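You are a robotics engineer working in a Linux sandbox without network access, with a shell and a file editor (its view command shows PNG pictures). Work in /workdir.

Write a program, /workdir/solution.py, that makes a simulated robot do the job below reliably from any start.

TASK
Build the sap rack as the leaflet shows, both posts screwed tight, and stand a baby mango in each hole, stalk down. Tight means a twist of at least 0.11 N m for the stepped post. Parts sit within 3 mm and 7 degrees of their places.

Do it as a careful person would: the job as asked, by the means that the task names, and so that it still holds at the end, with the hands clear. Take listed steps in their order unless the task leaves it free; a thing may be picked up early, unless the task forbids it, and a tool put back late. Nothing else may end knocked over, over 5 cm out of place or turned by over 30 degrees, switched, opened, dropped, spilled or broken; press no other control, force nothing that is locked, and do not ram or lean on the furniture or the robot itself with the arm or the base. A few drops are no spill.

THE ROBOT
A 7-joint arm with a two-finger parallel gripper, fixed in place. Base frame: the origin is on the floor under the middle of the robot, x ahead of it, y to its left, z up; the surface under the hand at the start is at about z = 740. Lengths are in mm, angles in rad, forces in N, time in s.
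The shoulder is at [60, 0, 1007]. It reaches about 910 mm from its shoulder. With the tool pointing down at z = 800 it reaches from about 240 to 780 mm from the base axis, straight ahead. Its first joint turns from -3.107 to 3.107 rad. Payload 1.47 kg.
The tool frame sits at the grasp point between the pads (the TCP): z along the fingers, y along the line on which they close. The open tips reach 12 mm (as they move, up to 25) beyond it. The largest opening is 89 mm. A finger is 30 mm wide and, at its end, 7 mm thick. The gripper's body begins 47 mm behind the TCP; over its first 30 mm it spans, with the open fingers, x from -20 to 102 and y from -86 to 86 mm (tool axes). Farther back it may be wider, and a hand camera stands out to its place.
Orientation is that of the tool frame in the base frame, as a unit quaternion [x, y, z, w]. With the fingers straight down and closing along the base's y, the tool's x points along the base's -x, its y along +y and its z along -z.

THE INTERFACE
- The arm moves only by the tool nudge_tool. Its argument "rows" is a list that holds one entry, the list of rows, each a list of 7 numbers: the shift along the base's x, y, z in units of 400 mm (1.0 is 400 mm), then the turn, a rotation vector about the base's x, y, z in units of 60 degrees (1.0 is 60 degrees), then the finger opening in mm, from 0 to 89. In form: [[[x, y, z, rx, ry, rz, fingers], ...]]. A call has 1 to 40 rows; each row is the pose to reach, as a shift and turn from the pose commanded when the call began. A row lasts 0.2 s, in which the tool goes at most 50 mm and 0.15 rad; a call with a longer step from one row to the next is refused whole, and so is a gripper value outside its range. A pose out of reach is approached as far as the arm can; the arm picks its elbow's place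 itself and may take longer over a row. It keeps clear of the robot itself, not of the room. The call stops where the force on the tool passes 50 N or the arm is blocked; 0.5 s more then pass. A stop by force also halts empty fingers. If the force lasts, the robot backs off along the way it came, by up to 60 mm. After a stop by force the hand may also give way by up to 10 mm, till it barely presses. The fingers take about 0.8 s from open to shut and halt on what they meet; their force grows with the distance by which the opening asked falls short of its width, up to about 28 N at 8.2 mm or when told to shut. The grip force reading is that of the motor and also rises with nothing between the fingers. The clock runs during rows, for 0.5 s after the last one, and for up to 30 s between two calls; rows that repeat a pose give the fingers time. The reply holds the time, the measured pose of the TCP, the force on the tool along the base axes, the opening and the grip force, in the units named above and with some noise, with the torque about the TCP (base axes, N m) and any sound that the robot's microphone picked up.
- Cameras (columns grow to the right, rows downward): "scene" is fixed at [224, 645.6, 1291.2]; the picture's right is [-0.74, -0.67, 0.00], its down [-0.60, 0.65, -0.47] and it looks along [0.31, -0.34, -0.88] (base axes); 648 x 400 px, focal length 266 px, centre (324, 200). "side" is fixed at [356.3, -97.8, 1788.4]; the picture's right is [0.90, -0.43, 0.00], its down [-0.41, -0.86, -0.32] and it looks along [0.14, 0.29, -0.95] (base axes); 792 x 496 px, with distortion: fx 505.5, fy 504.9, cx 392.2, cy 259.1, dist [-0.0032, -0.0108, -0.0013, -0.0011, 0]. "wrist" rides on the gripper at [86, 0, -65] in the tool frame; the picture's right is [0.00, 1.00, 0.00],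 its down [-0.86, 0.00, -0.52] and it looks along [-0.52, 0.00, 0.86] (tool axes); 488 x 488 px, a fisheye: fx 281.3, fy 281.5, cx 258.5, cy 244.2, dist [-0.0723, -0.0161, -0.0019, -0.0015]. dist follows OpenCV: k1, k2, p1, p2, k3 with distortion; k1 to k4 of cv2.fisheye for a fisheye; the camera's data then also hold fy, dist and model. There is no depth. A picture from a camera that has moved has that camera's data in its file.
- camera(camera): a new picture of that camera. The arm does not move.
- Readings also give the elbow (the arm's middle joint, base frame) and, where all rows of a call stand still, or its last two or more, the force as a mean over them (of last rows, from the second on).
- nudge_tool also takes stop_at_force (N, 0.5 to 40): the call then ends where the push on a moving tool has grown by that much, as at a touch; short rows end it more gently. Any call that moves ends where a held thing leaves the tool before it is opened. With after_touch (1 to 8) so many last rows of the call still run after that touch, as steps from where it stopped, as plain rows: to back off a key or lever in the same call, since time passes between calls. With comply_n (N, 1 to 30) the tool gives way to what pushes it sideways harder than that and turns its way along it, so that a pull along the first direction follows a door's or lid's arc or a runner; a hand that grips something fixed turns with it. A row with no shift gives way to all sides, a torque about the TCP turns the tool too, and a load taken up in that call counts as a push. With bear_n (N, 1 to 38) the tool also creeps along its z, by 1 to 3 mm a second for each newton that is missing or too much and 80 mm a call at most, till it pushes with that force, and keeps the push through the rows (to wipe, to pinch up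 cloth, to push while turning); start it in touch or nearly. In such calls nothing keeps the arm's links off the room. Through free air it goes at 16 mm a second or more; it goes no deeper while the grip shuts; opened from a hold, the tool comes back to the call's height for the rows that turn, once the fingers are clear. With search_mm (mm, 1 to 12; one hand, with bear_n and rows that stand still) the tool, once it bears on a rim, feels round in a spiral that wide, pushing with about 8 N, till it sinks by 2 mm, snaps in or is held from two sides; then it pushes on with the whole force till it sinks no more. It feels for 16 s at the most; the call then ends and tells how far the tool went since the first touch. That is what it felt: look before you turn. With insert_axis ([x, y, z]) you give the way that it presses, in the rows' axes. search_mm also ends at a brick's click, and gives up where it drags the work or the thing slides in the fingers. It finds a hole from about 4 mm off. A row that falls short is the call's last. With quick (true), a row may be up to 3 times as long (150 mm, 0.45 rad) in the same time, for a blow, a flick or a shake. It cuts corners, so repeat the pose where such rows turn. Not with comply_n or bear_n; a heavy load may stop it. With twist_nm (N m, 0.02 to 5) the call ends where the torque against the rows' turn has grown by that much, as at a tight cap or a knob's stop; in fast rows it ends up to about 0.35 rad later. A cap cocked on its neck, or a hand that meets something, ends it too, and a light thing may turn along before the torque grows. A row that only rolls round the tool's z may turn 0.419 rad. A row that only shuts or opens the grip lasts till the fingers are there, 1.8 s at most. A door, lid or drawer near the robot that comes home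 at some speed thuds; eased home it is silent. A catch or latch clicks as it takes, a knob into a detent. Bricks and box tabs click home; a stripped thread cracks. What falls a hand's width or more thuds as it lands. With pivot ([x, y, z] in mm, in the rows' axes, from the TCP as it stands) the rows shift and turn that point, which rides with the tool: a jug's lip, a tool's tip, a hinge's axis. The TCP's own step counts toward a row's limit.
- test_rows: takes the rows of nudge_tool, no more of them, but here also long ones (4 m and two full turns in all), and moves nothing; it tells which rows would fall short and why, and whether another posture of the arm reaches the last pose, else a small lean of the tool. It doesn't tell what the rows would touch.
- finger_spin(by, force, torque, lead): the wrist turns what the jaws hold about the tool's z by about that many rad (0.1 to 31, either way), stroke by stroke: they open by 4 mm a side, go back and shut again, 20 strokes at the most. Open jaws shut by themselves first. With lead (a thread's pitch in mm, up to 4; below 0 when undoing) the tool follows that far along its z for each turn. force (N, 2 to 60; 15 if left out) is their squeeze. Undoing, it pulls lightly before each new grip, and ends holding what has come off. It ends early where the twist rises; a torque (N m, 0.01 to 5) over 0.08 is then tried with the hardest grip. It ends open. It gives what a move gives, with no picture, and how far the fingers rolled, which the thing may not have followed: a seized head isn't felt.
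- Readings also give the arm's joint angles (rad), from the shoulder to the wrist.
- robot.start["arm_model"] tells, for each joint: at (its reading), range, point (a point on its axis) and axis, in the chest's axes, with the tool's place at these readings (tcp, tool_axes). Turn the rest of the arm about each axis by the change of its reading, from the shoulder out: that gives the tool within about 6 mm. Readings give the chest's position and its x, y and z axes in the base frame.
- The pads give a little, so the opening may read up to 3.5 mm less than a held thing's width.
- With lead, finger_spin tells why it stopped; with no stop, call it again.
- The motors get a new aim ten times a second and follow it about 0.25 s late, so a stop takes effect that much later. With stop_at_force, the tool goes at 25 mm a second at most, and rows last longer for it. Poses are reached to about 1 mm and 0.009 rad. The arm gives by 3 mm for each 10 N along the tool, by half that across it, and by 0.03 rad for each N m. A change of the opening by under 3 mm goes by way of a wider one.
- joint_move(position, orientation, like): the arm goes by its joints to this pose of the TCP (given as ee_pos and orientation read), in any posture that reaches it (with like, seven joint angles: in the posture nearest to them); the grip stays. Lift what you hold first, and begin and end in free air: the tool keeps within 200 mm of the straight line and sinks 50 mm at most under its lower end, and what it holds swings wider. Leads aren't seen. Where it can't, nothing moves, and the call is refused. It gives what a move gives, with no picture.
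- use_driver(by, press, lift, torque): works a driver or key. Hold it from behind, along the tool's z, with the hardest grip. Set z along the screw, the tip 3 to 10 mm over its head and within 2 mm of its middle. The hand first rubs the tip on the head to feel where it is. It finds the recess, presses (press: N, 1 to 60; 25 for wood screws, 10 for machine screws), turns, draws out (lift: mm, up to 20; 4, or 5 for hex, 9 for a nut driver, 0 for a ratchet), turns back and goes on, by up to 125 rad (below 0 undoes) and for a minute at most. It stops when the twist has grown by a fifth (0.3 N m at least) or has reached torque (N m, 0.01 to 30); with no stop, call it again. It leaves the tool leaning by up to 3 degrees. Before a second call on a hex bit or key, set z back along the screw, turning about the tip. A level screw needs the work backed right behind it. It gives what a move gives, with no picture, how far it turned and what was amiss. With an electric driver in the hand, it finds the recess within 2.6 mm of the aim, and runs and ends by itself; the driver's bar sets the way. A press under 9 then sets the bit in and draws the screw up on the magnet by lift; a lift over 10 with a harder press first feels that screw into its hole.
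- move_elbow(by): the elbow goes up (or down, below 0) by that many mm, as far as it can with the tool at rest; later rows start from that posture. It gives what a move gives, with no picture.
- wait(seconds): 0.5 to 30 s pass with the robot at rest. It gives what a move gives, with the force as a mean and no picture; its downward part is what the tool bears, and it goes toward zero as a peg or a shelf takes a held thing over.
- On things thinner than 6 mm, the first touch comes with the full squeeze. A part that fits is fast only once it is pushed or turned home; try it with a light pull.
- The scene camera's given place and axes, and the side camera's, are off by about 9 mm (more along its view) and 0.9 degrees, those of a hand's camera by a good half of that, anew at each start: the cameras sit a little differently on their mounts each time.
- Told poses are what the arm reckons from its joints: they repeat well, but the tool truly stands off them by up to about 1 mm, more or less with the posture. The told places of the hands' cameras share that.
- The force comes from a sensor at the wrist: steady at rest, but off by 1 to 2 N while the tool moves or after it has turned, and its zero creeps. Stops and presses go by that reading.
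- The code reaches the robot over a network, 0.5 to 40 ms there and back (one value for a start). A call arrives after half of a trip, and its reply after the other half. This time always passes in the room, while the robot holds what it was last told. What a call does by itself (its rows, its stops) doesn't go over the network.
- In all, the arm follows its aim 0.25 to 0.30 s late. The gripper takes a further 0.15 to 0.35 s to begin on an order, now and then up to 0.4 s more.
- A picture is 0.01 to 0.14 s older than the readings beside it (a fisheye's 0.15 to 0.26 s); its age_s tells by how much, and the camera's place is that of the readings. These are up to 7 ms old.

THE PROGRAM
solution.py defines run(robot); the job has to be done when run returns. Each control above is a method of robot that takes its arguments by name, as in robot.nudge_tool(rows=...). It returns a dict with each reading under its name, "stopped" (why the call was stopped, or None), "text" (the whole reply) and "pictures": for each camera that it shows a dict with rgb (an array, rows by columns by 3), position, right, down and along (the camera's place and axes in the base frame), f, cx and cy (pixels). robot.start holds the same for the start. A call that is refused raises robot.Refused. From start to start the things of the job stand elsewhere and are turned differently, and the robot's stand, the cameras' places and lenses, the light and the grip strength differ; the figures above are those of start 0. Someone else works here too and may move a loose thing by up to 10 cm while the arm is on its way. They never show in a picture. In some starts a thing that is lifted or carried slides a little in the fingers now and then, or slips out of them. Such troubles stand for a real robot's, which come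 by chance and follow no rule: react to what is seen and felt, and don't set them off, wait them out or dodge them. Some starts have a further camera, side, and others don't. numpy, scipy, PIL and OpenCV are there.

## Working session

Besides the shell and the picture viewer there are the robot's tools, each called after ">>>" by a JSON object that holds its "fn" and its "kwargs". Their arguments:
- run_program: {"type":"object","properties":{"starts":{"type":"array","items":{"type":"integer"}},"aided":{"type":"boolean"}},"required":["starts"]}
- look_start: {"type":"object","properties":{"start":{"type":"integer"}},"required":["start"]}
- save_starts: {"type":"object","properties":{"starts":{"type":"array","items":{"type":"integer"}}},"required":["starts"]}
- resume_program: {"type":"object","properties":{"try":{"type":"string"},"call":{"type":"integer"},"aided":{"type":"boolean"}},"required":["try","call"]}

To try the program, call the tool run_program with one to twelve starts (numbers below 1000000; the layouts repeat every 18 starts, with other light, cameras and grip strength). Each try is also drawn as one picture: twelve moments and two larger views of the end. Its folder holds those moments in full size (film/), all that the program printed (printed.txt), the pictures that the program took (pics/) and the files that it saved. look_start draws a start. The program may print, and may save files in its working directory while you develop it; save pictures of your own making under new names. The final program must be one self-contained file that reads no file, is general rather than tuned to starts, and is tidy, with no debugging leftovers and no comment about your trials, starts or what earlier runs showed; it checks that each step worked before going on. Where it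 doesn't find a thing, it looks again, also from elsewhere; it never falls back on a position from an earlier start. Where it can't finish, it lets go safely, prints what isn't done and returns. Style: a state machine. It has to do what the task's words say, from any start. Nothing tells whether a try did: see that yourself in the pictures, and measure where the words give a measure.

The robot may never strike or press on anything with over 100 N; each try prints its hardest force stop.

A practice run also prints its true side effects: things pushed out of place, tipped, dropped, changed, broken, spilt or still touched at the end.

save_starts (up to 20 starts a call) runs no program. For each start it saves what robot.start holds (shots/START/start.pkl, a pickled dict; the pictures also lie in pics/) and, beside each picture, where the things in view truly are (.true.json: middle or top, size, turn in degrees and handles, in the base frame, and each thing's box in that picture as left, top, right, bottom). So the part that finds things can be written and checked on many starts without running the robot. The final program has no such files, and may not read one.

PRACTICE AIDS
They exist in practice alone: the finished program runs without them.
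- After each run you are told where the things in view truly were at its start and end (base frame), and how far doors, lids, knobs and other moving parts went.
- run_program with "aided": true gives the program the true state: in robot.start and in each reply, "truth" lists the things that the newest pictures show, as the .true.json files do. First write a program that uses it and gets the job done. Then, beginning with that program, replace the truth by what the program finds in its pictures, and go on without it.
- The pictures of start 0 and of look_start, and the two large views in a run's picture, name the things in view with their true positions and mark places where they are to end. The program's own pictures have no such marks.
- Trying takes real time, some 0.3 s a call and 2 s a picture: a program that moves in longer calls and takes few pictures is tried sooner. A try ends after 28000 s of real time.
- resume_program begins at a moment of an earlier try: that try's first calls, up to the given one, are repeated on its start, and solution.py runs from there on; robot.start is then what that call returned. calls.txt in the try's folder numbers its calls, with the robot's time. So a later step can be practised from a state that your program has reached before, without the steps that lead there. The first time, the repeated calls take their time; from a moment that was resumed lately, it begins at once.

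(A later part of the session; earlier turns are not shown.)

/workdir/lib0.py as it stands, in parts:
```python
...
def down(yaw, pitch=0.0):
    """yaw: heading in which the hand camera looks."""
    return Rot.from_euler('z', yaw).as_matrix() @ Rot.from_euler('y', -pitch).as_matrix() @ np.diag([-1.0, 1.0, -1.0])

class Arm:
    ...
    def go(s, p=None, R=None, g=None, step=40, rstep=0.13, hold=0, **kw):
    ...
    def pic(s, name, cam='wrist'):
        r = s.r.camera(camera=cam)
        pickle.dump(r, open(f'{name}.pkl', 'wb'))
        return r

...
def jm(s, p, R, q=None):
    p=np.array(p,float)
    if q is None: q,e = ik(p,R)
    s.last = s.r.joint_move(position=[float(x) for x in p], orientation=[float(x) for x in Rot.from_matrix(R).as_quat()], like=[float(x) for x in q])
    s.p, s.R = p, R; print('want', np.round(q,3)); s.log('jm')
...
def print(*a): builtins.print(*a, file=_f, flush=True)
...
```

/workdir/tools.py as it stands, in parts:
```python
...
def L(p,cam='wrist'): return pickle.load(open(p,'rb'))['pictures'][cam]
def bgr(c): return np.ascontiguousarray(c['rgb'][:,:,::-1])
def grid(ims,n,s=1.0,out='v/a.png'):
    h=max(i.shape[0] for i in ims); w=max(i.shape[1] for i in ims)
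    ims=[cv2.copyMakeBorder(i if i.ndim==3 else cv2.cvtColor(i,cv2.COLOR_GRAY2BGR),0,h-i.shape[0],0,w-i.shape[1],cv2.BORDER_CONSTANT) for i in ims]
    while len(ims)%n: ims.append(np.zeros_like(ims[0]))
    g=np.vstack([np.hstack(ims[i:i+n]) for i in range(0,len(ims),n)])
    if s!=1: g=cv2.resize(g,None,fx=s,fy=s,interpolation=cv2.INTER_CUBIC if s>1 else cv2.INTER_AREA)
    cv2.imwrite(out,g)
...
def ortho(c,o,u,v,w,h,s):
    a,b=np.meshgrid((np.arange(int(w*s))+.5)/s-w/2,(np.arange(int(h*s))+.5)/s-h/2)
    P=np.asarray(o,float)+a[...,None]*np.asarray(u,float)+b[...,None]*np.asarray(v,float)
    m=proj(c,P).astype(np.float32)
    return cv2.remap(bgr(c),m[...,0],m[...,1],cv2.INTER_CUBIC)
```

```bash
cd /workdir; d=$(ls -d runs/* | tail -1); echo $d; cut -c1-200 $d/log.txt; tail -1 $d/calls.txt; python3 -c "
from tools import *
d='$d/'
grid([bgr(L(d+n+'.pkl')) for n in ['m02','m04','m07','m08','m12','m17','m18','m1a']],4,1.0,'v/c.png')"
```

```text
runs/007_start5
go 257.5 [540.2, -247.9, 1020.3] [1.0, -0.001, 0.002, 0.0] F [-0.1, 0.0, -0.1] T [0.05, 0.0, -0.05] g 88.8  
want [-0.164 -0.323  0.     2.464 -0.951  1.253  2.055]
jm 261.1 [373.8, -225.8, 998.4] [-0.569, 0.703, -0.268, -0.333] F [0.2, -0.3, -0.4] T [-0.09, 0.04, 0.01] g 88.8  
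go 263.1 [373.5, -225.6, 828.4] [-0.568, 0.703, -0.268, -0.333] F [0.43, -0.38, -0.62] T [-0.02, 0.01, 0.02] g 80.0  
go 264.5 [374.8, -227.8, 775.0] [-0.572, 0.712, -0.265, -0.309] F [-4.65, -3.25, 15.07] T [1.42, -0.89, 0.24] g 80.0  
go 266.9 [374.0, -228.2, 775.7] [-0.57, 0.712, -0.266, -0.312] F [-4.17, -4.07, 14.45] T [1.21, -0.7, 0.12] g 43.2  
     [368.0, -255.0, 771.0] -102.0 6 [741.0, 802.0]
go 270.1 [373.5, -225.8, 998.1] [-0.569, 0.702, -0.269, -0.333] F [0.01, -0.04, -1.5] T [-0.05, 0.01, 0.02] g 41.6  
     [367.0, -253.0, 994.0] -102.0 9 [961.0, 1028.0]
want [-1.090e-01 -6.730e-01  2.000e-03  2.878e+00  4.670e-01  1.720e-01
  2.606e+00]
jm 273.0 [460.0, -57.9, 999.4] [-0.001, 0.924, 0.0, 0.384] F [0.0, 0.4, -1.4] T [-0.07, -0.03, -0.01] g 41.6  
     [466.0, -58.0, 972.0] -176.0 87 [916.0, 1028.0]
go 274.4 [459.5, -58.2, 949.6] [-0.002, 0.924, -0.001, 0.384] F [0.26, 0.19, -1.48] T [-0.09, 0.01, -0.02] g 41.6  
     [466.0, -58.0, 922.0] -175.0 87 [866.0, 978.0]
go 280.3 [459.5, -58.2, 853.9] [-0.001, 0.924, -0.001, 0.383] F [-0.6, -0.3, -1.2] T [0.01, 0.06, 0.03] g 41.6 stopped in row 26: the force on the tool changed by as much  
     [466.0, -58.0, 826.0] -176.0 87 [770.0, 883.0]
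wait {'seconds': 0.5} time: 281.4 | ee_pos: [459.5, -58.2, 853.9] | orientation: [-0.002, 0.924, -0.001, 0.383] | contact_force: [-0.8, -0.4, -1.3] | mean force: [-0.73, -0.34, -1.43] | wrist_torque: 
go 283.4 [460.8, -59.5, 853.9] [0.0, 0.924, -0.003, 0.384] F [0.06, -2.54, -0.88] T [-0.07, -0.02, -0.05] g 55.6  
     [465.0, -61.0, 817.0] -147.0 82 [757.0, 877.0]
go 285.9 [417.1, -57.6, 895.8] [-0.002, 0.924, -0.001, 0.383] F [-0.25, -0.15, 0.08] T [0.02, 0.02, 0.02] g 56.0  
     [465.0, -61.0, 817.0] -147.0 82 [757.0, 877.0]
go 287.3 [417.1, -57.9, 1019.8] [-0.002, 0.924, -0.001, 0.384] F [0.0, -0.2, 0.1] T [0.01, 0.01, 0.03] g 56.0  
want [ 1.109  0.164 -0.     1.983 -1.131  0.818  1.771]
jm 291.5 [424.9, 474.1, 997.8] [0.902, 0.042, 0.428, -0.019] F [-0.3, -0.5, 0.0] T [0.06, 0.06, -0.07] g 56.0  
go 293.5 [425.0, 474.0, 827.6] [0.902, 0.038, 0.429, -0.018] F [0.02, -0.18, -0.32] T [0.05, 0.07, -0.08] g 80.0  
go 294.9 [425.3, 474.2, 770.7] [0.903, 0.038, 0.429, -0.018] F [0.13, -0.14, -0.21] T [0.06, 0.09, -0.08] g 80.0  
go 297.0 [424.8, 476.3, 774.9] [0.901, 0.039, 0.433, -0.018] F [-0.42, -0.41, 2.26] T [0.1, 0.08, -0.06] g 42.0 stopped in row 3: the held thing left the tool; the commande 
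     [459.0, 479.0, 771.0] 4.0 6 [741.0, 802.0]
go 300.0 [426.0, 473.6, 996.6] [0.902, 0.038, 0.429, -0.019] F [-0.19, -0.57, -1.55] T [0.06, 0.11, -0.06] g 38.7  
     [461.0, 476.0, 992.0] 4.0 6 [962.0, 1023.0]
want [ 0.031 -0.697 -0.008  2.913 -0.15   0.142 -2.979]
jm 306.3 [460.1, 16.0, 999.1] [0.0, 0.923, 0.001, 0.384] F [0.2, -0.4, -1.8] T [-0.05, 0.04, 0.14] g 38.7  
     [468.0, 16.0, 964.0] 53.0 90 [909.0, 1020.0]
go 307.7 [459.4, 15.7, 949.7] [0.001, 0.924, 0.0, 0.382] F [0.11, -0.54, -1.71] T [-0.04, 0.05, 0.17] g 38.7  
     [467.0, 16.0, 915.0] 70.0 90 [859.0, 970.0]
go 314.4 [459.7, 16.3, 867.5] [0.001, 0.924, 0.0, 0.382] F [-0.2, 0.2, -1.6] T [-0.02, -0.02, -0.02] g 38.7 stopped in row 23: the force on the tool changed by as much  
     [467.0, 17.0, 833.0] 115.0 90 [777.0, 888.0]
wait {'seconds': 0.5} time: 315.5 | ee_pos: [459.7, 16.1, 867.2] | orientation: [0.002, 0.924, 0.0, 0.382] | contact_force: [-0.6, 0.5, -1.4] | mean force: [-0.52, 0.33, -1.46] | wrist_torque: [0.0, 0
go 317.4 [460.0, 15.9, 867.4] [0.002, 0.924, 0.0, 0.382] F [-0.09, 0.22, -0.53] T [-0.01, -0.01, -0.02] g 53.2  
     [463.0, 13.0, 816.0] -167.0 86 [760.0, 873.0]
go 319.2 [418.0, 15.7, 909.4] [0.002, 0.924, 0.0, 0.382] F [-0.25, 0.07, 0.22] T [0.0, -0.04, -0.03] g 53.2  
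     [463.0, 13.0, 816.0] -167.0 86 [760.0, 873.0]
135 319.3 s camera
```

View /workdir/v/c.png

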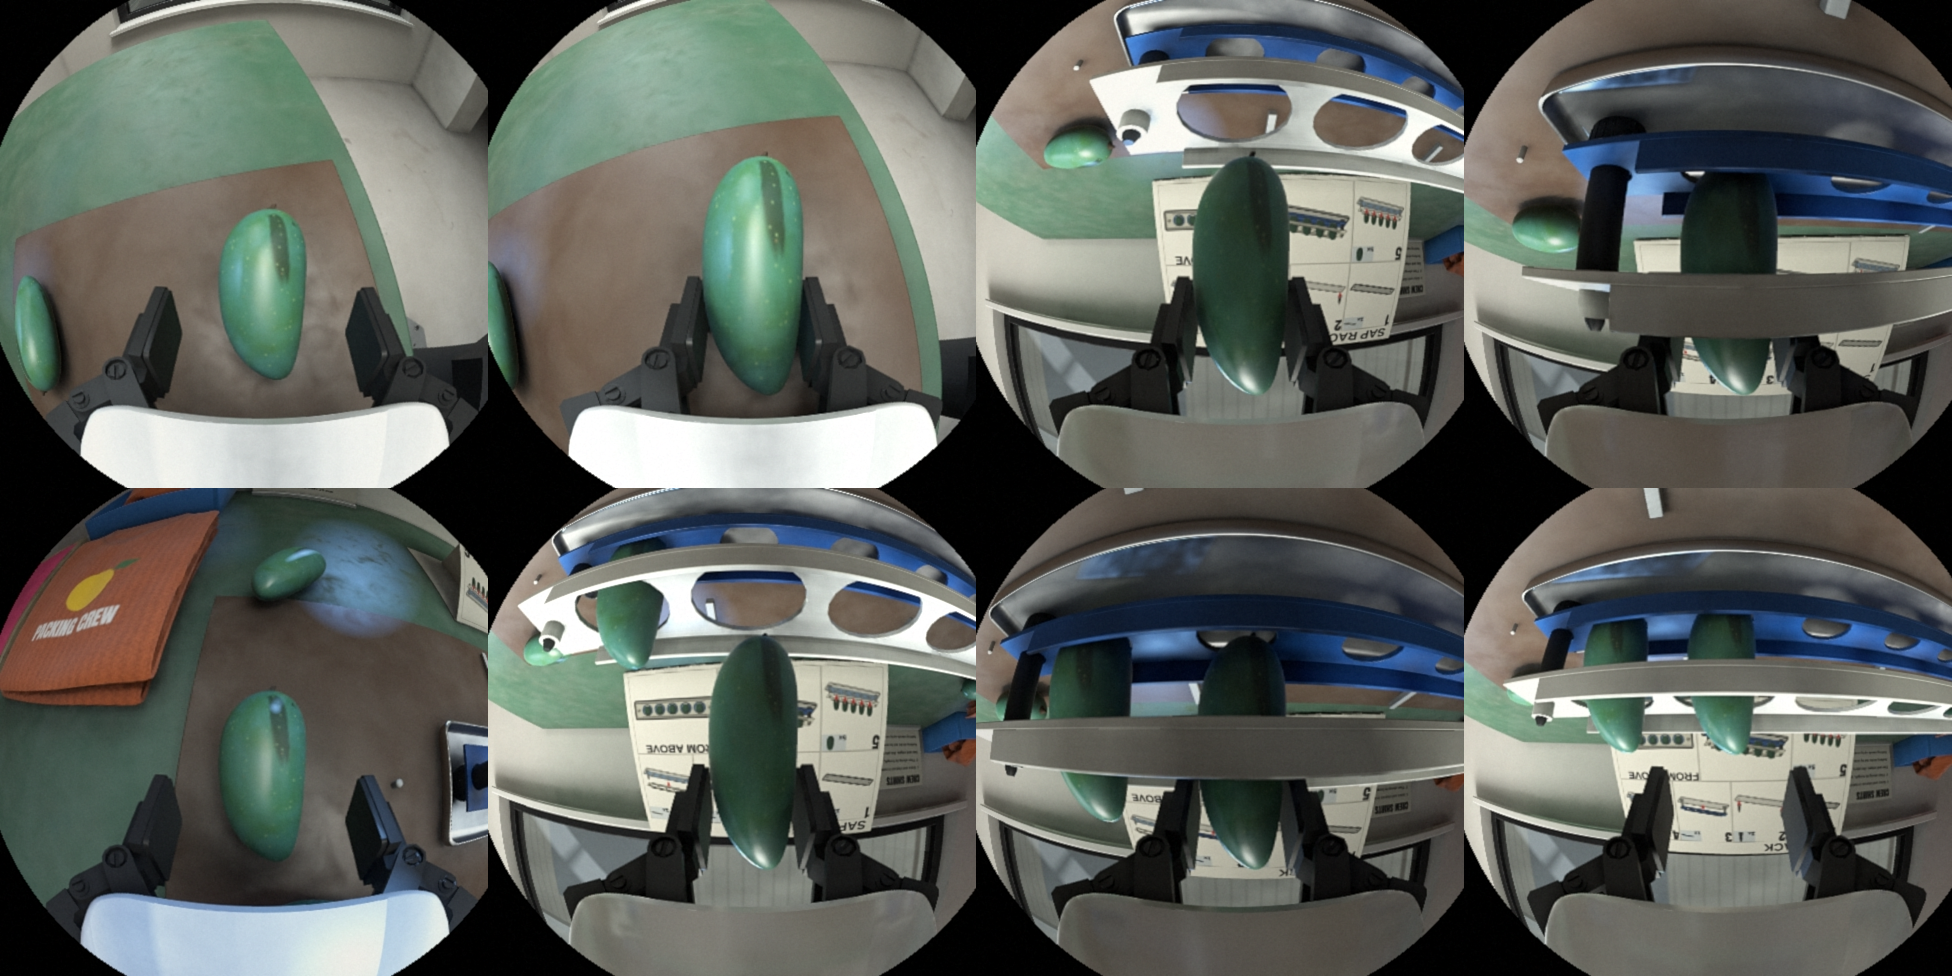

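```bash
cd /workdir; cat > exp6.py <<'E'
def run(robot):
    a = Arm(robot)
    ms = [([577,278], -82, 50), ([457,327], 5, 48.5), ([348,263], 82, 47), ([368,-403], -102, 45.5), ([568,-398], 95, 0)]
    for i,(c, yaw, g) in enumerate(ms):
        az = np.arctan2(c[1], c[0]-60); y = np.radians(yaw)
        if np.cos(y-az) > 0: y += np.pi
        R = down(y)
        a.jm([*c, 960], R); a.pic(f'a{i}')
        a.go([*c, 860], g=75, hold=2); a.pic(f'b{i}')
        a.go([*c, 778], hold=2); a.pic(f'c{i}')
        a.go(g=g, hold=5); print('   force', a.last['gripper_force']); a.pic(f'd{i}')
        a.go([*c, 830], hold=5);  print('   force', a.last['gripper_force']); a.pic(f'e{i}')
        a.go([*c, 778.5], step=5, hold=2)
        a.go(g=75, hold=4)
        a.go([*c, 960])
    sc = robot.start['pictures']['scene']
    p = np.array([400,-420,1200.])
    print(sc['position'], sc['along'])
    for k,(R) in enumerate([down(np.pi/2), down(np.pi), down(-np.pi/2+0.3)]):
        a.jm([380,-400,1150], R)
        for g in (89, 50, 20):
            a.go(g=g, hold=4); a.pic(f'G{k}_{g}', 'scene'); a.pic(f'W{k}_{g}')
E
cat lib0.py exp6.py > solution.py
```

```text
(no output)
```

>>> {"fn": "run_program", "kwargs": {"starts": [15], "aided": true}}

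```text
start 15: the program ran to its end; ended at 112 s after 95 calls; force stops 0; side effects: rack mango3 broken; picture: runs/008_start15/film.png
truly, at the start (base frame, mm): rest rail middle [345.0, -60.0, 765.0], turned -90.0 degrees; guide rail middle [590.0, -60.0, 765.0], turned -90.0 degrees; baby mango middle [577.0, 278.0, 771.0], turned -82.0 degrees; baby mango middle [457.0, 327.0, 771.0], turned 5.0 degrees; baby mango middle [348.0, 263.0, 771.0], turned 82.0 degrees; baby mango middle [568.0, -398.0, 771.0], turned 95.0 degrees; baby mango middle [368.0, -403.0, 771.0], turned -102.0 degrees; stepped post middle [286.0, 151.0, 799.0], turned 5.0 degrees; stepped post middle [482.0, -479.0, 799.0], turned -50.0 degrees; drip tray middle [460.0, -60.0, 756.0], turned -90.0 degrees; sap rack board middle [460.0, -60.0, 749.0], turned -90.0 degrees
truly, at the end (base frame, mm): rest rail middle [345.0, -60.0, 765.0], turned -90.0 degrees; guide rail middle [590.0, -60.0, 765.0], turned -90.0 degrees; baby mango middle [577.0, 278.0, 771.0], turned -82.0 degrees; baby mango middle [457.0, 327.0, 771.0], turned 5.0 degrees; baby mango middle [348.0, 262.0, 771.0], turned 82.0 degrees; baby mango middle [568.0, -399.0, 771.0], turned 95.0 degrees; baby mango middle [367.0, -402.0, 771.0], turned -103.0 degrees; stepped post middle [286.0, 151.0, 799.0], turned 5.0 degrees; stepped post middle [482.0, -479.0, 799.0], turned -50.0 degrees
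```

```bash
cd /workdir; d=$(ls -d runs/* | tail -1); echo $d; cut -c1-200 $d/log.txt | grep -B1 force | sed 's/.* F / F /'; tail -1 $d/calls.txt; python3 -c "
from tools import *
d='$d/'
grid([bgr(L(d+n+'.pkl','scene')) for n in ['G0_89','G1_89','G2_89','G0_20','G1_20','G2_20']],3,1.0,'v/c.png')"
```

```text
runs/008_start15
 F [0.28, -0.39, -0.41] T [0.02, 0.07, 0.0] g 51.6  
   force 3.9
 F [0.18, -0.09, -2.13] T [0.04, 0.07, 0.0] g 51.6  
   force 3.5
--
 F [0.14, -0.26, 0.01] T [0.05, -0.02, 0.01] g 50.8  
   force 6.1
 F [-0.13, -0.81, -1.93] T [0.09, -0.05, 0.0] g 50.8  
   force 6.0
--
 F [-0.36, 0.02, 0.59] T [0.0, 0.06, 0.01] g 50.5  
   force 9.2
 F [0.02, -0.72, -2.04] T [0.07, 0.03, -0.01] g 50.0  
   force 8.7
--
 F [-0.52, -0.31, 0.1] T [-0.03, -0.15, 0.0] g 50.0  
   force 10.9
 F [-0.16, -0.25, -1.73] T [0.05, -0.04, 0.0] g 49.7  
   force 10.3
--
 F [-0.35, 0.21, 1.17] T [0.06, 0.04, 0.0] g 42.9  
   force 23.7
 F [-0.15, -0.3, -1.91] T [0.02, 0.01, 0.0] g 42.4  
   force 23.1
95 112.1 s camera
```

```bash
cd /workdir; grep -A1 want runs/008_start15/log.txt | tail -9 | cut -c1-120; python3 -c "
from tools import *
from scipy.spatial.transform import Rotation as Rot
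d='runs/008_start15/'
def O(n,k,plane):
    c=L(d+n+'.pkl','scene'); w=L(d+n.replace('G','W')+'.pkl')
    y=w['right']; x=-0.856*w['down']-0.517*w['along']; z=np.cross(x,y); p=w['position']-86*x+65*z
    u=x if plane=='x' else y
    W,H,s=300,360,1.6
    im=ortho(c,p-140*z,u,z,W,H,s)
    for a in range(-140,141,20):
        X=int((a+W/2)*s); cv2.line(im,(X,0),(X,8),(0,255,255),1); cv2.line(im,(X,int(H*s)-8),(X,int(H*s)),(0,255,255),1)
        if a%40==0: cv2.putText(im,str(a),(X-12,int(H*s)-12),0,0.4,(0,255,255),1)
    for b in range(-300,41,20):
        Y=int((b+140+H/2)*s); cv2.line(im,(0,Y),(8,Y),(0,255,255),1); cv2.putText(im,str(b),(10,Y+4),0,0.4,(0,255,255),1)
    return im
grid([O('G0_89',0,'y'),O('G0_50',0,'y'),O('G1_89',0,'x'),O('G2_89',0,'y')],4,1.0,'v/c.png')"
```

```text
--
want [-0.896  0.176 -0.     1.297  0.     1.668  0.675]
jm 85.8 [380.1, -400.5, 1149.0] [-0.706, 0.708, -0.001, -0.001] F [0.1, -0.1, -0.1] T [0.0, 0.02, 0.0] g 74.8  
--
want [-0.896  0.176  0.     1.297 -0.     1.668 -0.896]
jm 95.5 [379.6, -400.2, 1149.6] [1.0, 0.0, 0.002, 0.002] F [0.2, -0.8, -0.5] T [0.1, 0.04, 0.0] g 19.7  
--
want [-0.896  0.176  0.     1.297 -0.     1.668 -2.767]
jm 105.3 [380.0, -400.2, 1150.2] [0.591, 0.806, 0.0, 0.0] F [0.0, 0.2, -0.1] T [-0.05, 0.01, -0.01] g 19.7  
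```

View /workdir/v/c.png

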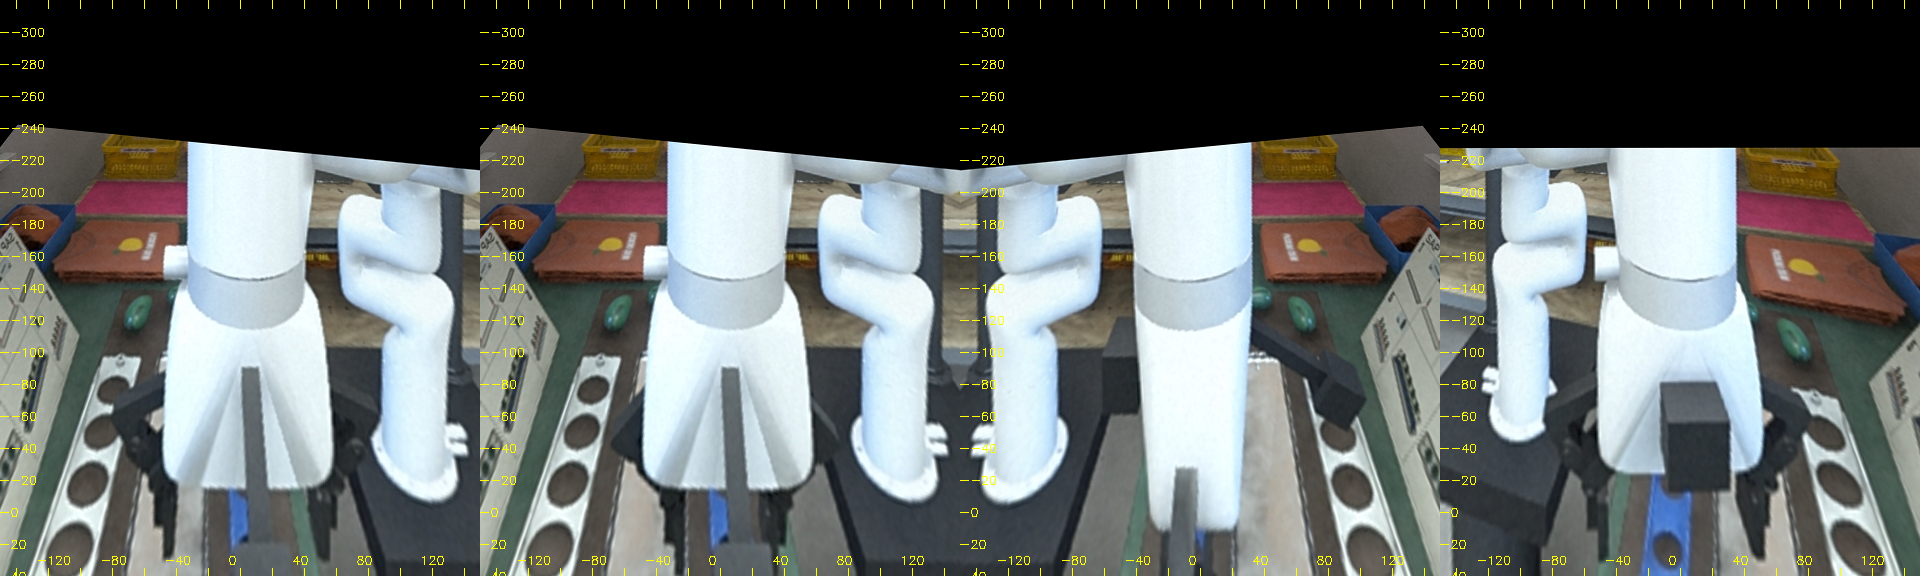

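```bash
cd /workdir; cat > exp7.py <<'E'
def frame(z, x):
    z = np.array(z, float); x = np.array(x, float); return np.column_stack([x, np.cross(z, x), z])
def run(robot):
    a = Arm(robot)
    ms = [([317,710], -37, 38), ([198,661], 50, 41), ([166,538], 127, 43), ([651,81], -57, 35)]
    for i,(c, yaw, g) in enumerate(ms[1:]):
        az = np.arctan2(c[1], c[0]-60); y = np.radians(yaw)
        if np.cos(y-az) > 0: y += np.pi
        if i == 1: y = np.radians(127)
        R = down(y)
        a.jm([*c, 900], R); a.pic(f'a{i}')
        a.go([*c, 860], g=75, hold=2); a.pic(f'b{i}')
        a.go([*c, 778], hold=2); a.pic(f'c{i}')
        a.go(g=g, hold=5); print('   force', a.last['gripper_force']); a.pic(f'd{i}')
        a.go([*c, 830], hold=5);  print('   force', a.last['gripper_force']); a.pic(f'e{i}')
        a.go([*c, 778.5], step=5, hold=2)
        a.go(g=75, hold=4)
        a.go([*c, 930])
    a.jm([400,300,1000], down(np.pi))
    z = np.array([340,498,0.]); z /= np.linalg.norm(z); up = np.array([0,0,1.])
    p = np.array([397.7,498.6,1060])+70*z
    for k,x in enumerate([-up, np.cross(z,up), up]):
        a.jm(p, frame(z,x))
        for g in (89, 50, 20):
            a.go(g=g, hold=4); a.pic(f'G{k}_{g}', 'scene'); a.pic(f'W{k}_{g}')
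        a.pic(f'S{k}', 'side')
E
cat lib0.py exp7.py > solution.py
```

```text
(no output)
```

>>> {"fn": "run_program", "kwargs": {"starts": [12], "aided": true}}

```text
start 12: the program ran to its end; ended at 87 s after 73 calls; force stops 0; side effects: rack mango1 broken; rack mango4 broken; picture: runs/009_start12/film.png
truly, at the start (base frame, mm): rest rail middle [392.0, 308.0, 765.0], turned -45.0 degrees; guide rail middle [566.0, 481.0, 765.0], turned -45.0 degrees; baby mango middle [317.0, 710.0, 771.0], turned -37.0 degrees; baby mango middle [198.0, 661.0, 771.0], turned 50.0 degrees; baby mango middle [166.0, 538.0, 771.0], turned 127.0 degrees; baby mango middle [830.0, 346.0, 763.0], turned -141.0 degrees; baby mango middle [651.0, 81.0, 771.0], turned -57.0 degrees; stepped post middle [97.0, 617.0, 799.0], turned 119.0 degrees; stepped post middle [709.0, 207.0, 799.0], turned -162.0 degrees; drip tray middle [474.0, 389.0, 756.0], turned -45.0 degrees; sap rack board middle [474.0, 389.0, 749.0], turned -45.0 degrees
truly, at the end (base frame, mm): rest rail middle [392.0, 308.0, 765.0], turned -45.0 degrees; guide rail middle [566.0, 481.0, 765.0], turned -45.0 degrees; baby mango middle [317.0, 710.0, 771.0], turned -37.0 degrees; baby mango middle [197.0, 661.0, 771.0], turned 50.0 degrees; baby mango middle [167.0, 538.0, 771.0], turned 127.0 degrees; baby mango middle [830.0, 346.0, 763.0], turned -141.0 degrees; baby mango middle [651.0, 82.0, 771.0], turned -57.0 degrees; stepped post middle [97.0, 617.0, 799.0], turned 119.0 degrees; stepped post middle [709.0, 207.0, 799.0], turned -162.0 degrees; sap rack leaflet middle [641.0, 679.0, 873.0], turned -51.0 degrees; drip tray middle [474.0, 389.0, 756.0], turned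 -45.0 degrees; sap rack board middle [474.0, 389.0, 749.0], turned -45.0 degrees
```

```bash
cd /workdir; d=$(ls -d runs/* | tail -1); echo $d; cut -c1-200 $d/log.txt | grep -B1 force | sed 's/.* F / F /'; tail -1 $d/calls.txt; python3 -c "
from tools import *
from scipy.spatial.transform import Rotation as Rot
d='$d/'
def O(n,k,plane):
    c=L(d+n+'.pkl','scene'); w=L(d+n.replace('G','W')+'.pkl')
    y=w['right']; x=-0.856*w['down']-0.517*w['along']; z=np.cross(x,y); p=w['position']-86*x+65*z
    u=x if plane=='x' else y
    W,H,s=240,360,2
    im=ortho(c,p-140*z,u,z,W,H,s)
    for a in range(-100,101,20):
        X=int((a+W/2)*s); cv2.line(im,(X,0),(X,8),(0,255,255),1); cv2.line(im,(X,int(H*s)-8),(X,int(H*s)),(0,255,255),1)
        if a%40==0: cv2.putText(im,str(a),(X-12,int(H*s)-12),0,0.4,(0,255,255),1)
    for b in range(-300,41,20):
        Y=int((b+140+H/2)*s); cv2.line(im,(0,Y),(8,Y),(0,255,255),1); cv2.putText(im,str(b),(10,Y+4),0,0.4,(0,255,255),1)
    return im
grid([O('G0_89',0,'y'),O('G0_50',0,'y'),O('G2_20',0,'y'),O('G1_50',0,'x')],4,1.0,'v/c.png')"
```

```text
runs/009_start12
 F [-0.25, -1.01, 0.06] T [0.1, -0.12, -0.01] g 45.9  
   force 15.8
 F [-0.51, -0.79, -2.08] T [-0.01, -0.09, -0.01] g 45.9  
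   force 15.3
--
 F [-0.44, -0.71, 0.0] T [0.03, -0.06, 0.0] g 47.2  
   force 13.4
 F [-0.2, -1.18, -2.22] T [0.06, -0.05, -0.01] g 47.2  
   force 13.7
--
 F [-0.99, -1.08, 1.54] T [0.06, -0.09, 0.0] g 41.3  
   force 16.8
 F [-0.64, -0.84, -2.07] T [0.02, -0.13, -0.01] g 41.3  
   force 16.7
73 87.1 s camera
```

View /workdir/v/c.png

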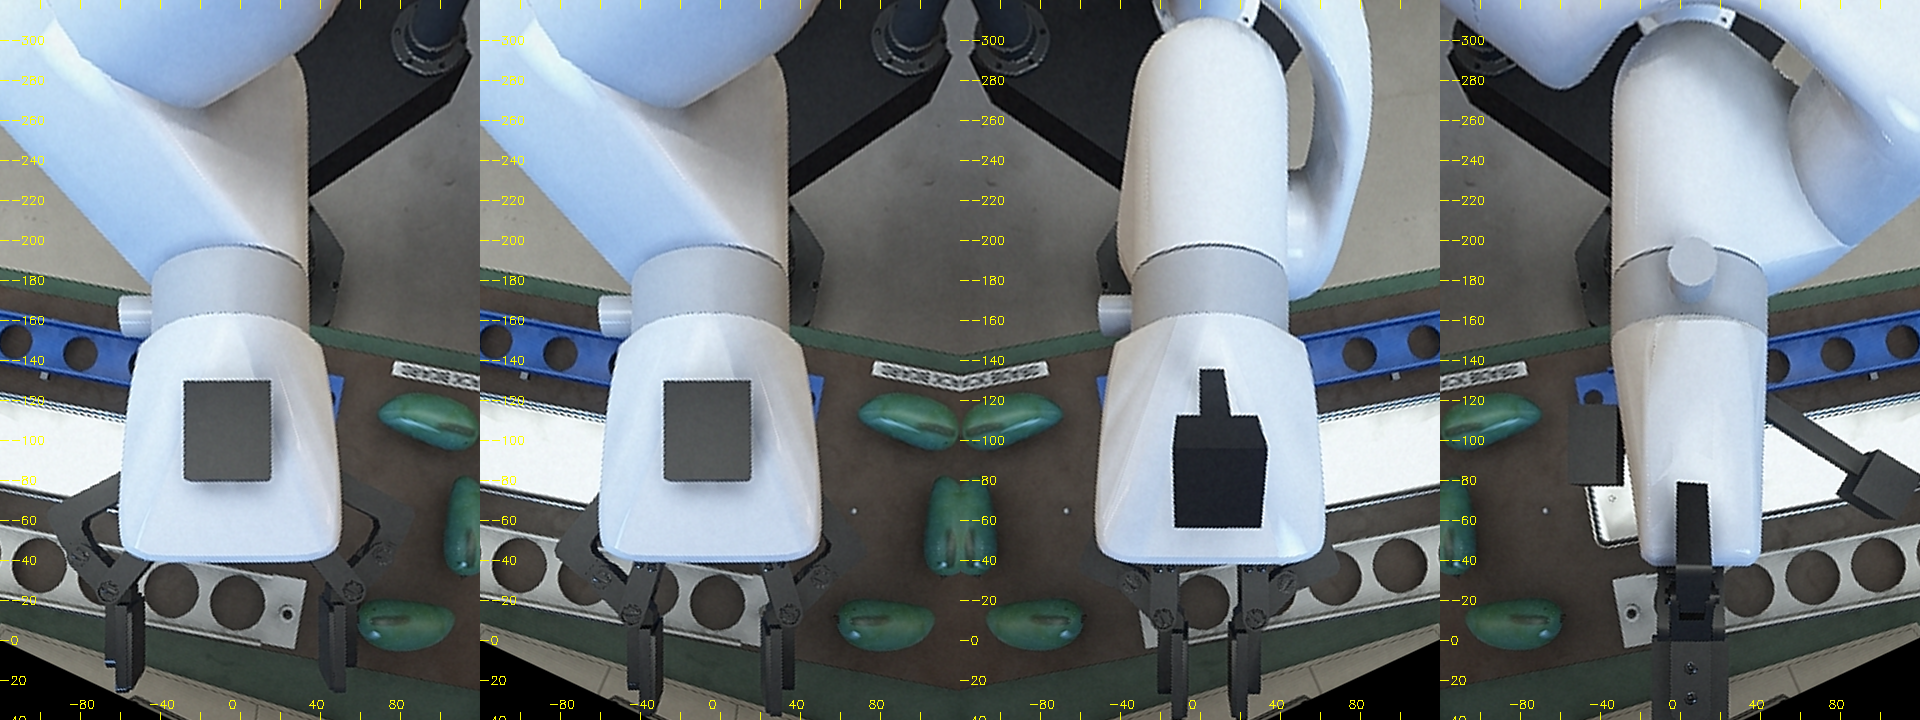

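```bash
cd /workdir; df -h . | tail -1
cat > exp8.py <<'E'
CX = np.array([86,0,-65.]); CA = np.array([-0.517,0,0.856])
def run(robot):
    a = Arm(robot); D = []; T = {}
    def keep(tag, r, cam):
        c = dict(r['pictures'][cam]); c['rgb'] = cv2.imencode('.png', c['rgb'])[1]
        D.append(dict(tag=tag, cam=c, read={k: v for k, v in a.last.items() if k not in ('pictures','text','truth')}))
        for t in r['truth']: T[(t['name'], tuple(t['centre']))] = t
    for cam in robot.start['pictures']: keep('start_'+cam, robot.start, cam)
    def shot(tag):
        a.go(hold=1); keep(tag, robot.camera(camera='wrist'), 'wrist')
    def to(p, R):
        try: a.jm(p, R); return True
        except robot.Refused as e: print('refused', p, e); return False
    a.go(a.p*[1,1,0]+[0,0,1080])
    azs = [-50,-15,20,55,90]
    if a.p[1] > 0: azs = azs[::-1]
    for az in np.radians(azs):
        if to([60+400*np.cos(az), 400*np.sin(az), 1080], down(az+np.pi, -0.5)): shot('sweep')
    tray = [t for t in T.values() if t['name']=='drip tray'][0]
    c = np.array(tray['centre']); y = np.radians(tray['yaw']); u = np.array([np.cos(y),np.sin(y),0]); v = np.array([-u[1],u[0],0])
    for du, dv, z, yaw, pit in [(-60,-10,930,y,0), (-100,20,920,y-np.pi/2,-0.7), (0,-30,940,y-np.pi/2,0), (100,20,920,y-np.pi/2,-0.7), (60,-10,930,y+np.pi,0)]:
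        if to(c*[1,1,0]+du*u+dv*v+[0,0,z], down(yaw,pit)): shot('calib')
    ts = [t for t in T.values() if t['name'] in ('baby mango','stepped post')]
    ts.sort(key=lambda t: np.arctan2(t['centre'][1], t['centre'][0]-60))
    if a.p[1] > 0: ts = ts[::-1]
    for t in ts:
        c = np.array(t['centre']); az = np.arctan2(c[1], c[0]-60); r = np.hypot(c[0]-60, c[1])
        rr = min(r-70, 580)
        if to([60+rr*np.cos(az), rr*np.sin(az), 950], down(az+np.pi, -0.5 if r < 650 else -0.8)): shot('close')
    pickle.dump(dict(views=D, truth=list(T.values())), open('data.pkl','wb'))
E
cat lib0.py exp8.py > solution.py
```

```text
/dev/vda        252G  1.7G   80G   3% /
```

>>> {"fn": "run_program", "kwargs": {"starts": [22,24,28,30,32,35], "aided": true}}

```text
start 22: the program ran to its end; ended at 52 s after 52 calls; force stops 0; side effects: none; picture: runs/010_start22/film.png
truly, at the start (base frame, mm): rest rail middle [291.0, -165.0, 760.0], turned 91.0 degrees; guide rail middle [590.0, -160.0, 765.0], turned -90.0 degrees; baby mango middle [577.0, 178.0, 771.0], turned -82.0 degrees; baby mango middle [457.0, 227.0, 771.0], turned 5.0 degrees; baby mango middle [348.0, 163.0, 771.0], turned 82.0 degrees; baby mango middle [568.0, -498.0, 771.0], turned 95.0 degrees; baby mango middle [367.0, -503.0, 771.0], turned -102.0 degrees; stepped post middle [732.0, 189.0, 753.0], turned 115.0 degrees; stepped post middle [343.0, -598.0, 799.0], turned -157.0 degrees; drip tray middle [460.0, -160.0, 756.0], turned -90.0 degrees; sap rack board middle [460.0, -160.0, 749.0], turned -90.0 degrees
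truly, at the end (base frame, mm): rest rail middle [291.0, -165.0, 760.0], turned 91.0 degrees; guide rail middle [590.0, -160.0, 765.0], turned -90.0 degrees; baby mango middle [577.0, 178.0, 771.0], turned -82.0 degrees; baby mango middle [457.0, 227.0, 771.0], turned 5.0 degrees; baby mango middle [348.0, 163.0, 771.0], turned 82.0 degrees; baby mango middle [568.0, -498.0, 771.0], turned 95.0 degrees; baby mango middle [367.0, -503.0, 771.0], turned -102.0 degrees; stepped post middle [732.0, 189.0, 753.0], turned 115.0 degrees; stepped post middle [343.0, -598.0, 799.0], turned -157.0 degrees; drip tray middle [460.0, -160.0, 756.0], turned -90.0 degrees; sap rack board middle [460.0, -160.0, 749.0], turned -90.0 degrees; folded orange t-shirt middle [694.0, 457.0, 769.0], turned -89.0 degrees; folded orange t-shirt middle [688.0, 463.0, 750.0], turned -91.0 degrees

start 24: the program ran to its end; ended at 57 s after 52 calls; force stops 0; side effects: none; picture: runs/010_start24/film.png
truly, at the start (base frame, mm): rest rail middle [428.0, 272.0, 765.0], turned -45.0 degrees; guide rail middle [601.0, 446.0, 765.0], turned -45.0 degrees; baby mango middle [401.0, 762.0, 764.0], turned -13.0 degrees; baby mango middle [233.0, 625.0, 771.0], turned 50.0 degrees; baby mango middle [201.0, 502.0, 771.0], turned 127.0 degrees; baby mango middle [881.0, 282.0, 765.0], turned 54.0 degrees; baby mango middle [686.0, 46.0, 771.0], turned -57.0 degrees; stepped post middle [130.0, 573.0, 799.0], turned -163.0 degrees; stepped post middle [593.0, 35.0, 799.0], turned -45.0 degrees; drip tray middle [509.0, 354.0, 756.0], turned -45.0 degrees; sap rack board middle [509.0, 354.0, 749.0], turned -45.0 degrees; sap rack leaflet middle [740.0, 575.0, 873.0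], turned -39.0 degrees
truly, at the end (base frame, mm): rest rail middle [428.0, 272.0, 765.0], turned -45.0 degrees; guide rail middle [601.0, 446.0, 765.0], turned -45.0 degrees; baby mango middle [401.0, 762.0, 764.0], turned -13.0 degrees; baby mango middle [233.0, 625.0, 771.0], turned 50.0 degrees; baby mango middle [201.0, 502.0, 771.0], turned 127.0 degrees; baby mango middle [881.0, 282.0, 765.0], turned 54.0 degrees; baby mango middle [686.0, 46.0, 771.0], turned -57.0 degrees; stepped post middle [130.0, 573.0, 799.0], turned -163.0 degrees; stepped post middle [593.0, 35.0, 799.0], turned -45.0 degrees; drip tray middle [509.0, 354.0, 756.0], turned -45.0 degrees; sap rack board middle [509.0, 354.0, 749.0], turned -45.0 degrees

start 28: the program ran to its end; ended at 53 s after 52 calls; force stops 0; side effects: none; picture: runs/010_start28/film.png
truly, at the start (base frame, mm): rest rail middle [271.0, 244.0, 765.0], turned 137.0 degrees; guide rail middle [460.0, 446.0, 765.0], turned -45.0 degrees; baby mango middle [282.0, 804.0, 763.0], turned -35.0 degrees; baby mango middle [92.0, 625.0, 771.0], turned 50.0 degrees; baby mango middle [60.0, 502.0, 771.0], turned 127.0 degrees; baby mango middle [751.0, 269.0, 763.0], turned 174.0 degrees; baby mango middle [545.0, 46.0, 771.0], turned -57.0 degrees; stepped post middle [257.0, 627.0, 799.0], turned -142.0 degrees; stepped post middle [682.0, 107.0, 799.0], turned 133.0 degrees; drip tray middle [368.0, 354.0, 756.0], turned -45.0 degrees; sap rack board middle [368.0, 354.0, 749.0], turned -45.0 degrees
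truly, at the end (base frame, mm): rest rail middle [271.0, 244.0, 765.0], turned 137.0 degrees; guide rail middle [460.0, 446.0, 765.0], turned -45.0 degrees; baby mango middle [282.0, 804.0, 763.0], turned -35.0 degrees; baby mango middle [92.0, 625.0, 771.0], turned 50.0 degrees; baby mango middle [60.0, 502.0, 771.0], turned 127.0 degrees; baby mango middle [751.0, 269.0, 763.0], turned 174.0 degrees; baby mango middle [545.0, 46.0, 771.0], turned -57.0 degrees; stepped post middle [257.0, 627.0, 799.0], turned -142.0 degrees; stepped post middle [682.0, 107.0, 799.0], turned 133.0 degrees; drip tray middle [368.0, 354.0, 756.0], turned -45.0 degrees; sap rack board middle [368.0, 354.0, 749.0], turned -45.0 degrees

start 30: the program ran to its end; ended at 53 s after 52 calls; force stops 0; side effects: none; picture: runs/010_start30/film.png
truly, at the start (base frame, mm): rest rail middle [392.0, 308.0, 765.0], turned -45.0 degrees; guide rail middle [566.0, 481.0, 765.0], turned -45.0 degrees; baby mango middle [317.0, 710.0, 771.0], turned -37.0 degrees; baby mango middle [198.0, 661.0, 771.0], turned 50.0 degrees; baby mango middle [166.0, 538.0, 771.0], turned 127.0 degrees; baby mango middle [830.0, 346.0, 763.0], turned -141.0 degrees; baby mango middle [651.0, 81.0, 771.0], turned -57.0 degrees; stepped post middle [97.0, 617.0, 799.0], turned 119.0 degrees; stepped post middle [709.0, 207.0, 799.0], turned -162.0 degrees
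truly, at the end (base frame, mm): rest rail middle [392.0, 308.0, 765.0], turned -45.0 degrees; guide rail middle [566.0, 481.0, 765.0], turned -45.0 degrees; baby mango middle [317.0, 710.0, 771.0], turned -37.0 degrees; baby mango middle [198.0, 661.0, 771.0], turned 50.0 degrees; baby mango middle [166.0, 538.0, 771.0], turned 127.0 degrees; baby mango middle [830.0, 346.0, 763.0], turned -141.0 degrees; baby mango middle [651.0, 81.0, 771.0], turned -57.0 degrees; stepped post middle [97.0, 617.0, 799.0], turned 119.0 degrees; stepped post middle [709.0, 207.0, 799.0], turned -162.0 degrees; drip tray middle [474.0, 389.0, 756.0], turned -45.0 degrees; sap rack board middle [474.0, 389.0, 749.0], turned -45.0 degrees

start 32: the program ran to its end; ended at 54 s after 52 calls; force stops 0; side effects: none; picture: runs/010_start32/film.png
truly, at the start (base frame, mm): rest rail middle [397.0, 182.0, 762.0], turned 142.0 degrees; guide rail middle [566.0, 410.0, 765.0], turned -45.0 degrees; baby mango middle [317.0, 640.0, 771.0], turned -37.0 degrees; baby mango middle [198.0, 590.0, 771.0], turned 50.0 degrees; baby mango middle [166.0, 467.0, 771.0], turned 127.0 degrees; baby mango middle [789.0, 156.0, 771.0], turned 140.0 degrees; baby mango middle [651.0, 11.0, 771.0], turned -57.0 degrees; stepped post middle [93.0, 687.0, 753.0], turned -166.0 degrees; stepped post middle [565.0, -26.0, 799.0], turned 40.0 degrees
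truly, at the end (base frame, mm): rest rail middle [397.0, 182.0, 762.0], turned 142.0 degrees; guide rail middle [566.0, 410.0, 765.0], turned -45.0 degrees; baby mango middle [317.0, 640.0, 771.0], turned -37.0 degrees; baby mango middle [198.0, 590.0, 771.0], turned 50.0 degrees; baby mango middle [166.0, 467.0, 771.0], turned 127.0 degrees; baby mango middle [789.0, 156.0, 771.0], turned 140.0 degrees; baby mango middle [651.0, 11.0, 771.0], turned -57.0 degrees; stepped post middle [93.0, 687.0, 753.0], turned -166.0 degrees; stepped post middle [565.0, -26.0, 799.0], turned 40.0 degrees; drip tray middle [474.0, 318.0, 756.0], turned -45.0 degrees; sap rack board middle [474.0, 318.0, 749.0], turned -45.0 degrees

start 35: the program ran to its end; ended at 55 s after 52 calls; force stops 0; side effects: none; picture: runs/010_start35/film.png
truly, at the start (base frame, mm): rest rail middle [395.0, -60.0, 765.0], turned -90.0 degrees; guide rail middle [640.0, -60.0, 765.0], turned -90.0 degrees; baby mango middle [718.0, 298.0, 766.0], turned -6.0 degrees; baby mango middle [507.0, 327.0, 771.0], turned 5.0 degrees; baby mango middle [398.0, 263.0, 771.0], turned 82.0 degrees; baby mango middle [719.0, -358.0, 765.0], turned -29.0 degrees; baby mango middle [417.0, -403.0, 771.0], turned -102.0 degrees; stepped post middle [617.0, 271.0, 799.0], turned -53.0 degrees; stepped post middle [581.0, -494.0, 799.0], turned -144.0 degrees; drip tray middle [510.0, -60.0, 756.0], turned -90.0 degrees; sap rack board middle [510.0, -60.0, 749.0], turned -90.0 degrees
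truly, at the end (base frame, mm): rest rail middle [395.0, -60.0, 765.0], turned -90.0 degrees; guide rail middle [640.0, -60.0, 765.0], turned -90.0 degrees; baby mango middle [718.0, 298.0, 766.0], turned -6.0 degrees; baby mango middle [507.0, 327.0, 771.0], turned 5.0 degrees; baby mango middle [398.0, 263.0, 771.0], turned 82.0 degrees; baby mango middle [719.0, -358.0, 765.0], turned -29.0 degrees; baby mango middle [417.0, -403.0, 771.0], turned -102.0 degrees; stepped post middle [617.0, 271.0, 799.0], turned -53.0 degrees; stepped post middle [581.0, -494.0, 799.0], turned -144.0 degrees; drip tray middle [510.0, -60.0, 756.0], turned -90.0 degrees; sap rack board middle [510.0, -60.0, 749.0], turned -90.0 degrees
```

```bash
cd /workdir; grep -h refused runs/010*/log.txt; cat >> tools.py <<'E'
def load(d):
    D=pickle.load(open(d+'/data.pkl','rb'))
    for v in D['views']: v['cam']['rgb']=cv2.imdecode(v['cam']['rgb'],1)
    return D
E
python3 -c "
from tools import *
ims=[]
for s,idx in ((22,(1,2,3,6,15,16)),(24,(1,2,3,8,10,15)),(28,(1,2,3,7,12,15)),(35,(1,2,3,5,11,15))):
    V=[v for v in load(f'runs/010_start{s}')['views'] if not v['tag'].startswith('start')]
    ims+=[bgr(V[i]['cam']) for i in idx]
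grid(ims,6,0.68)
"
```

```text
(no output)
```

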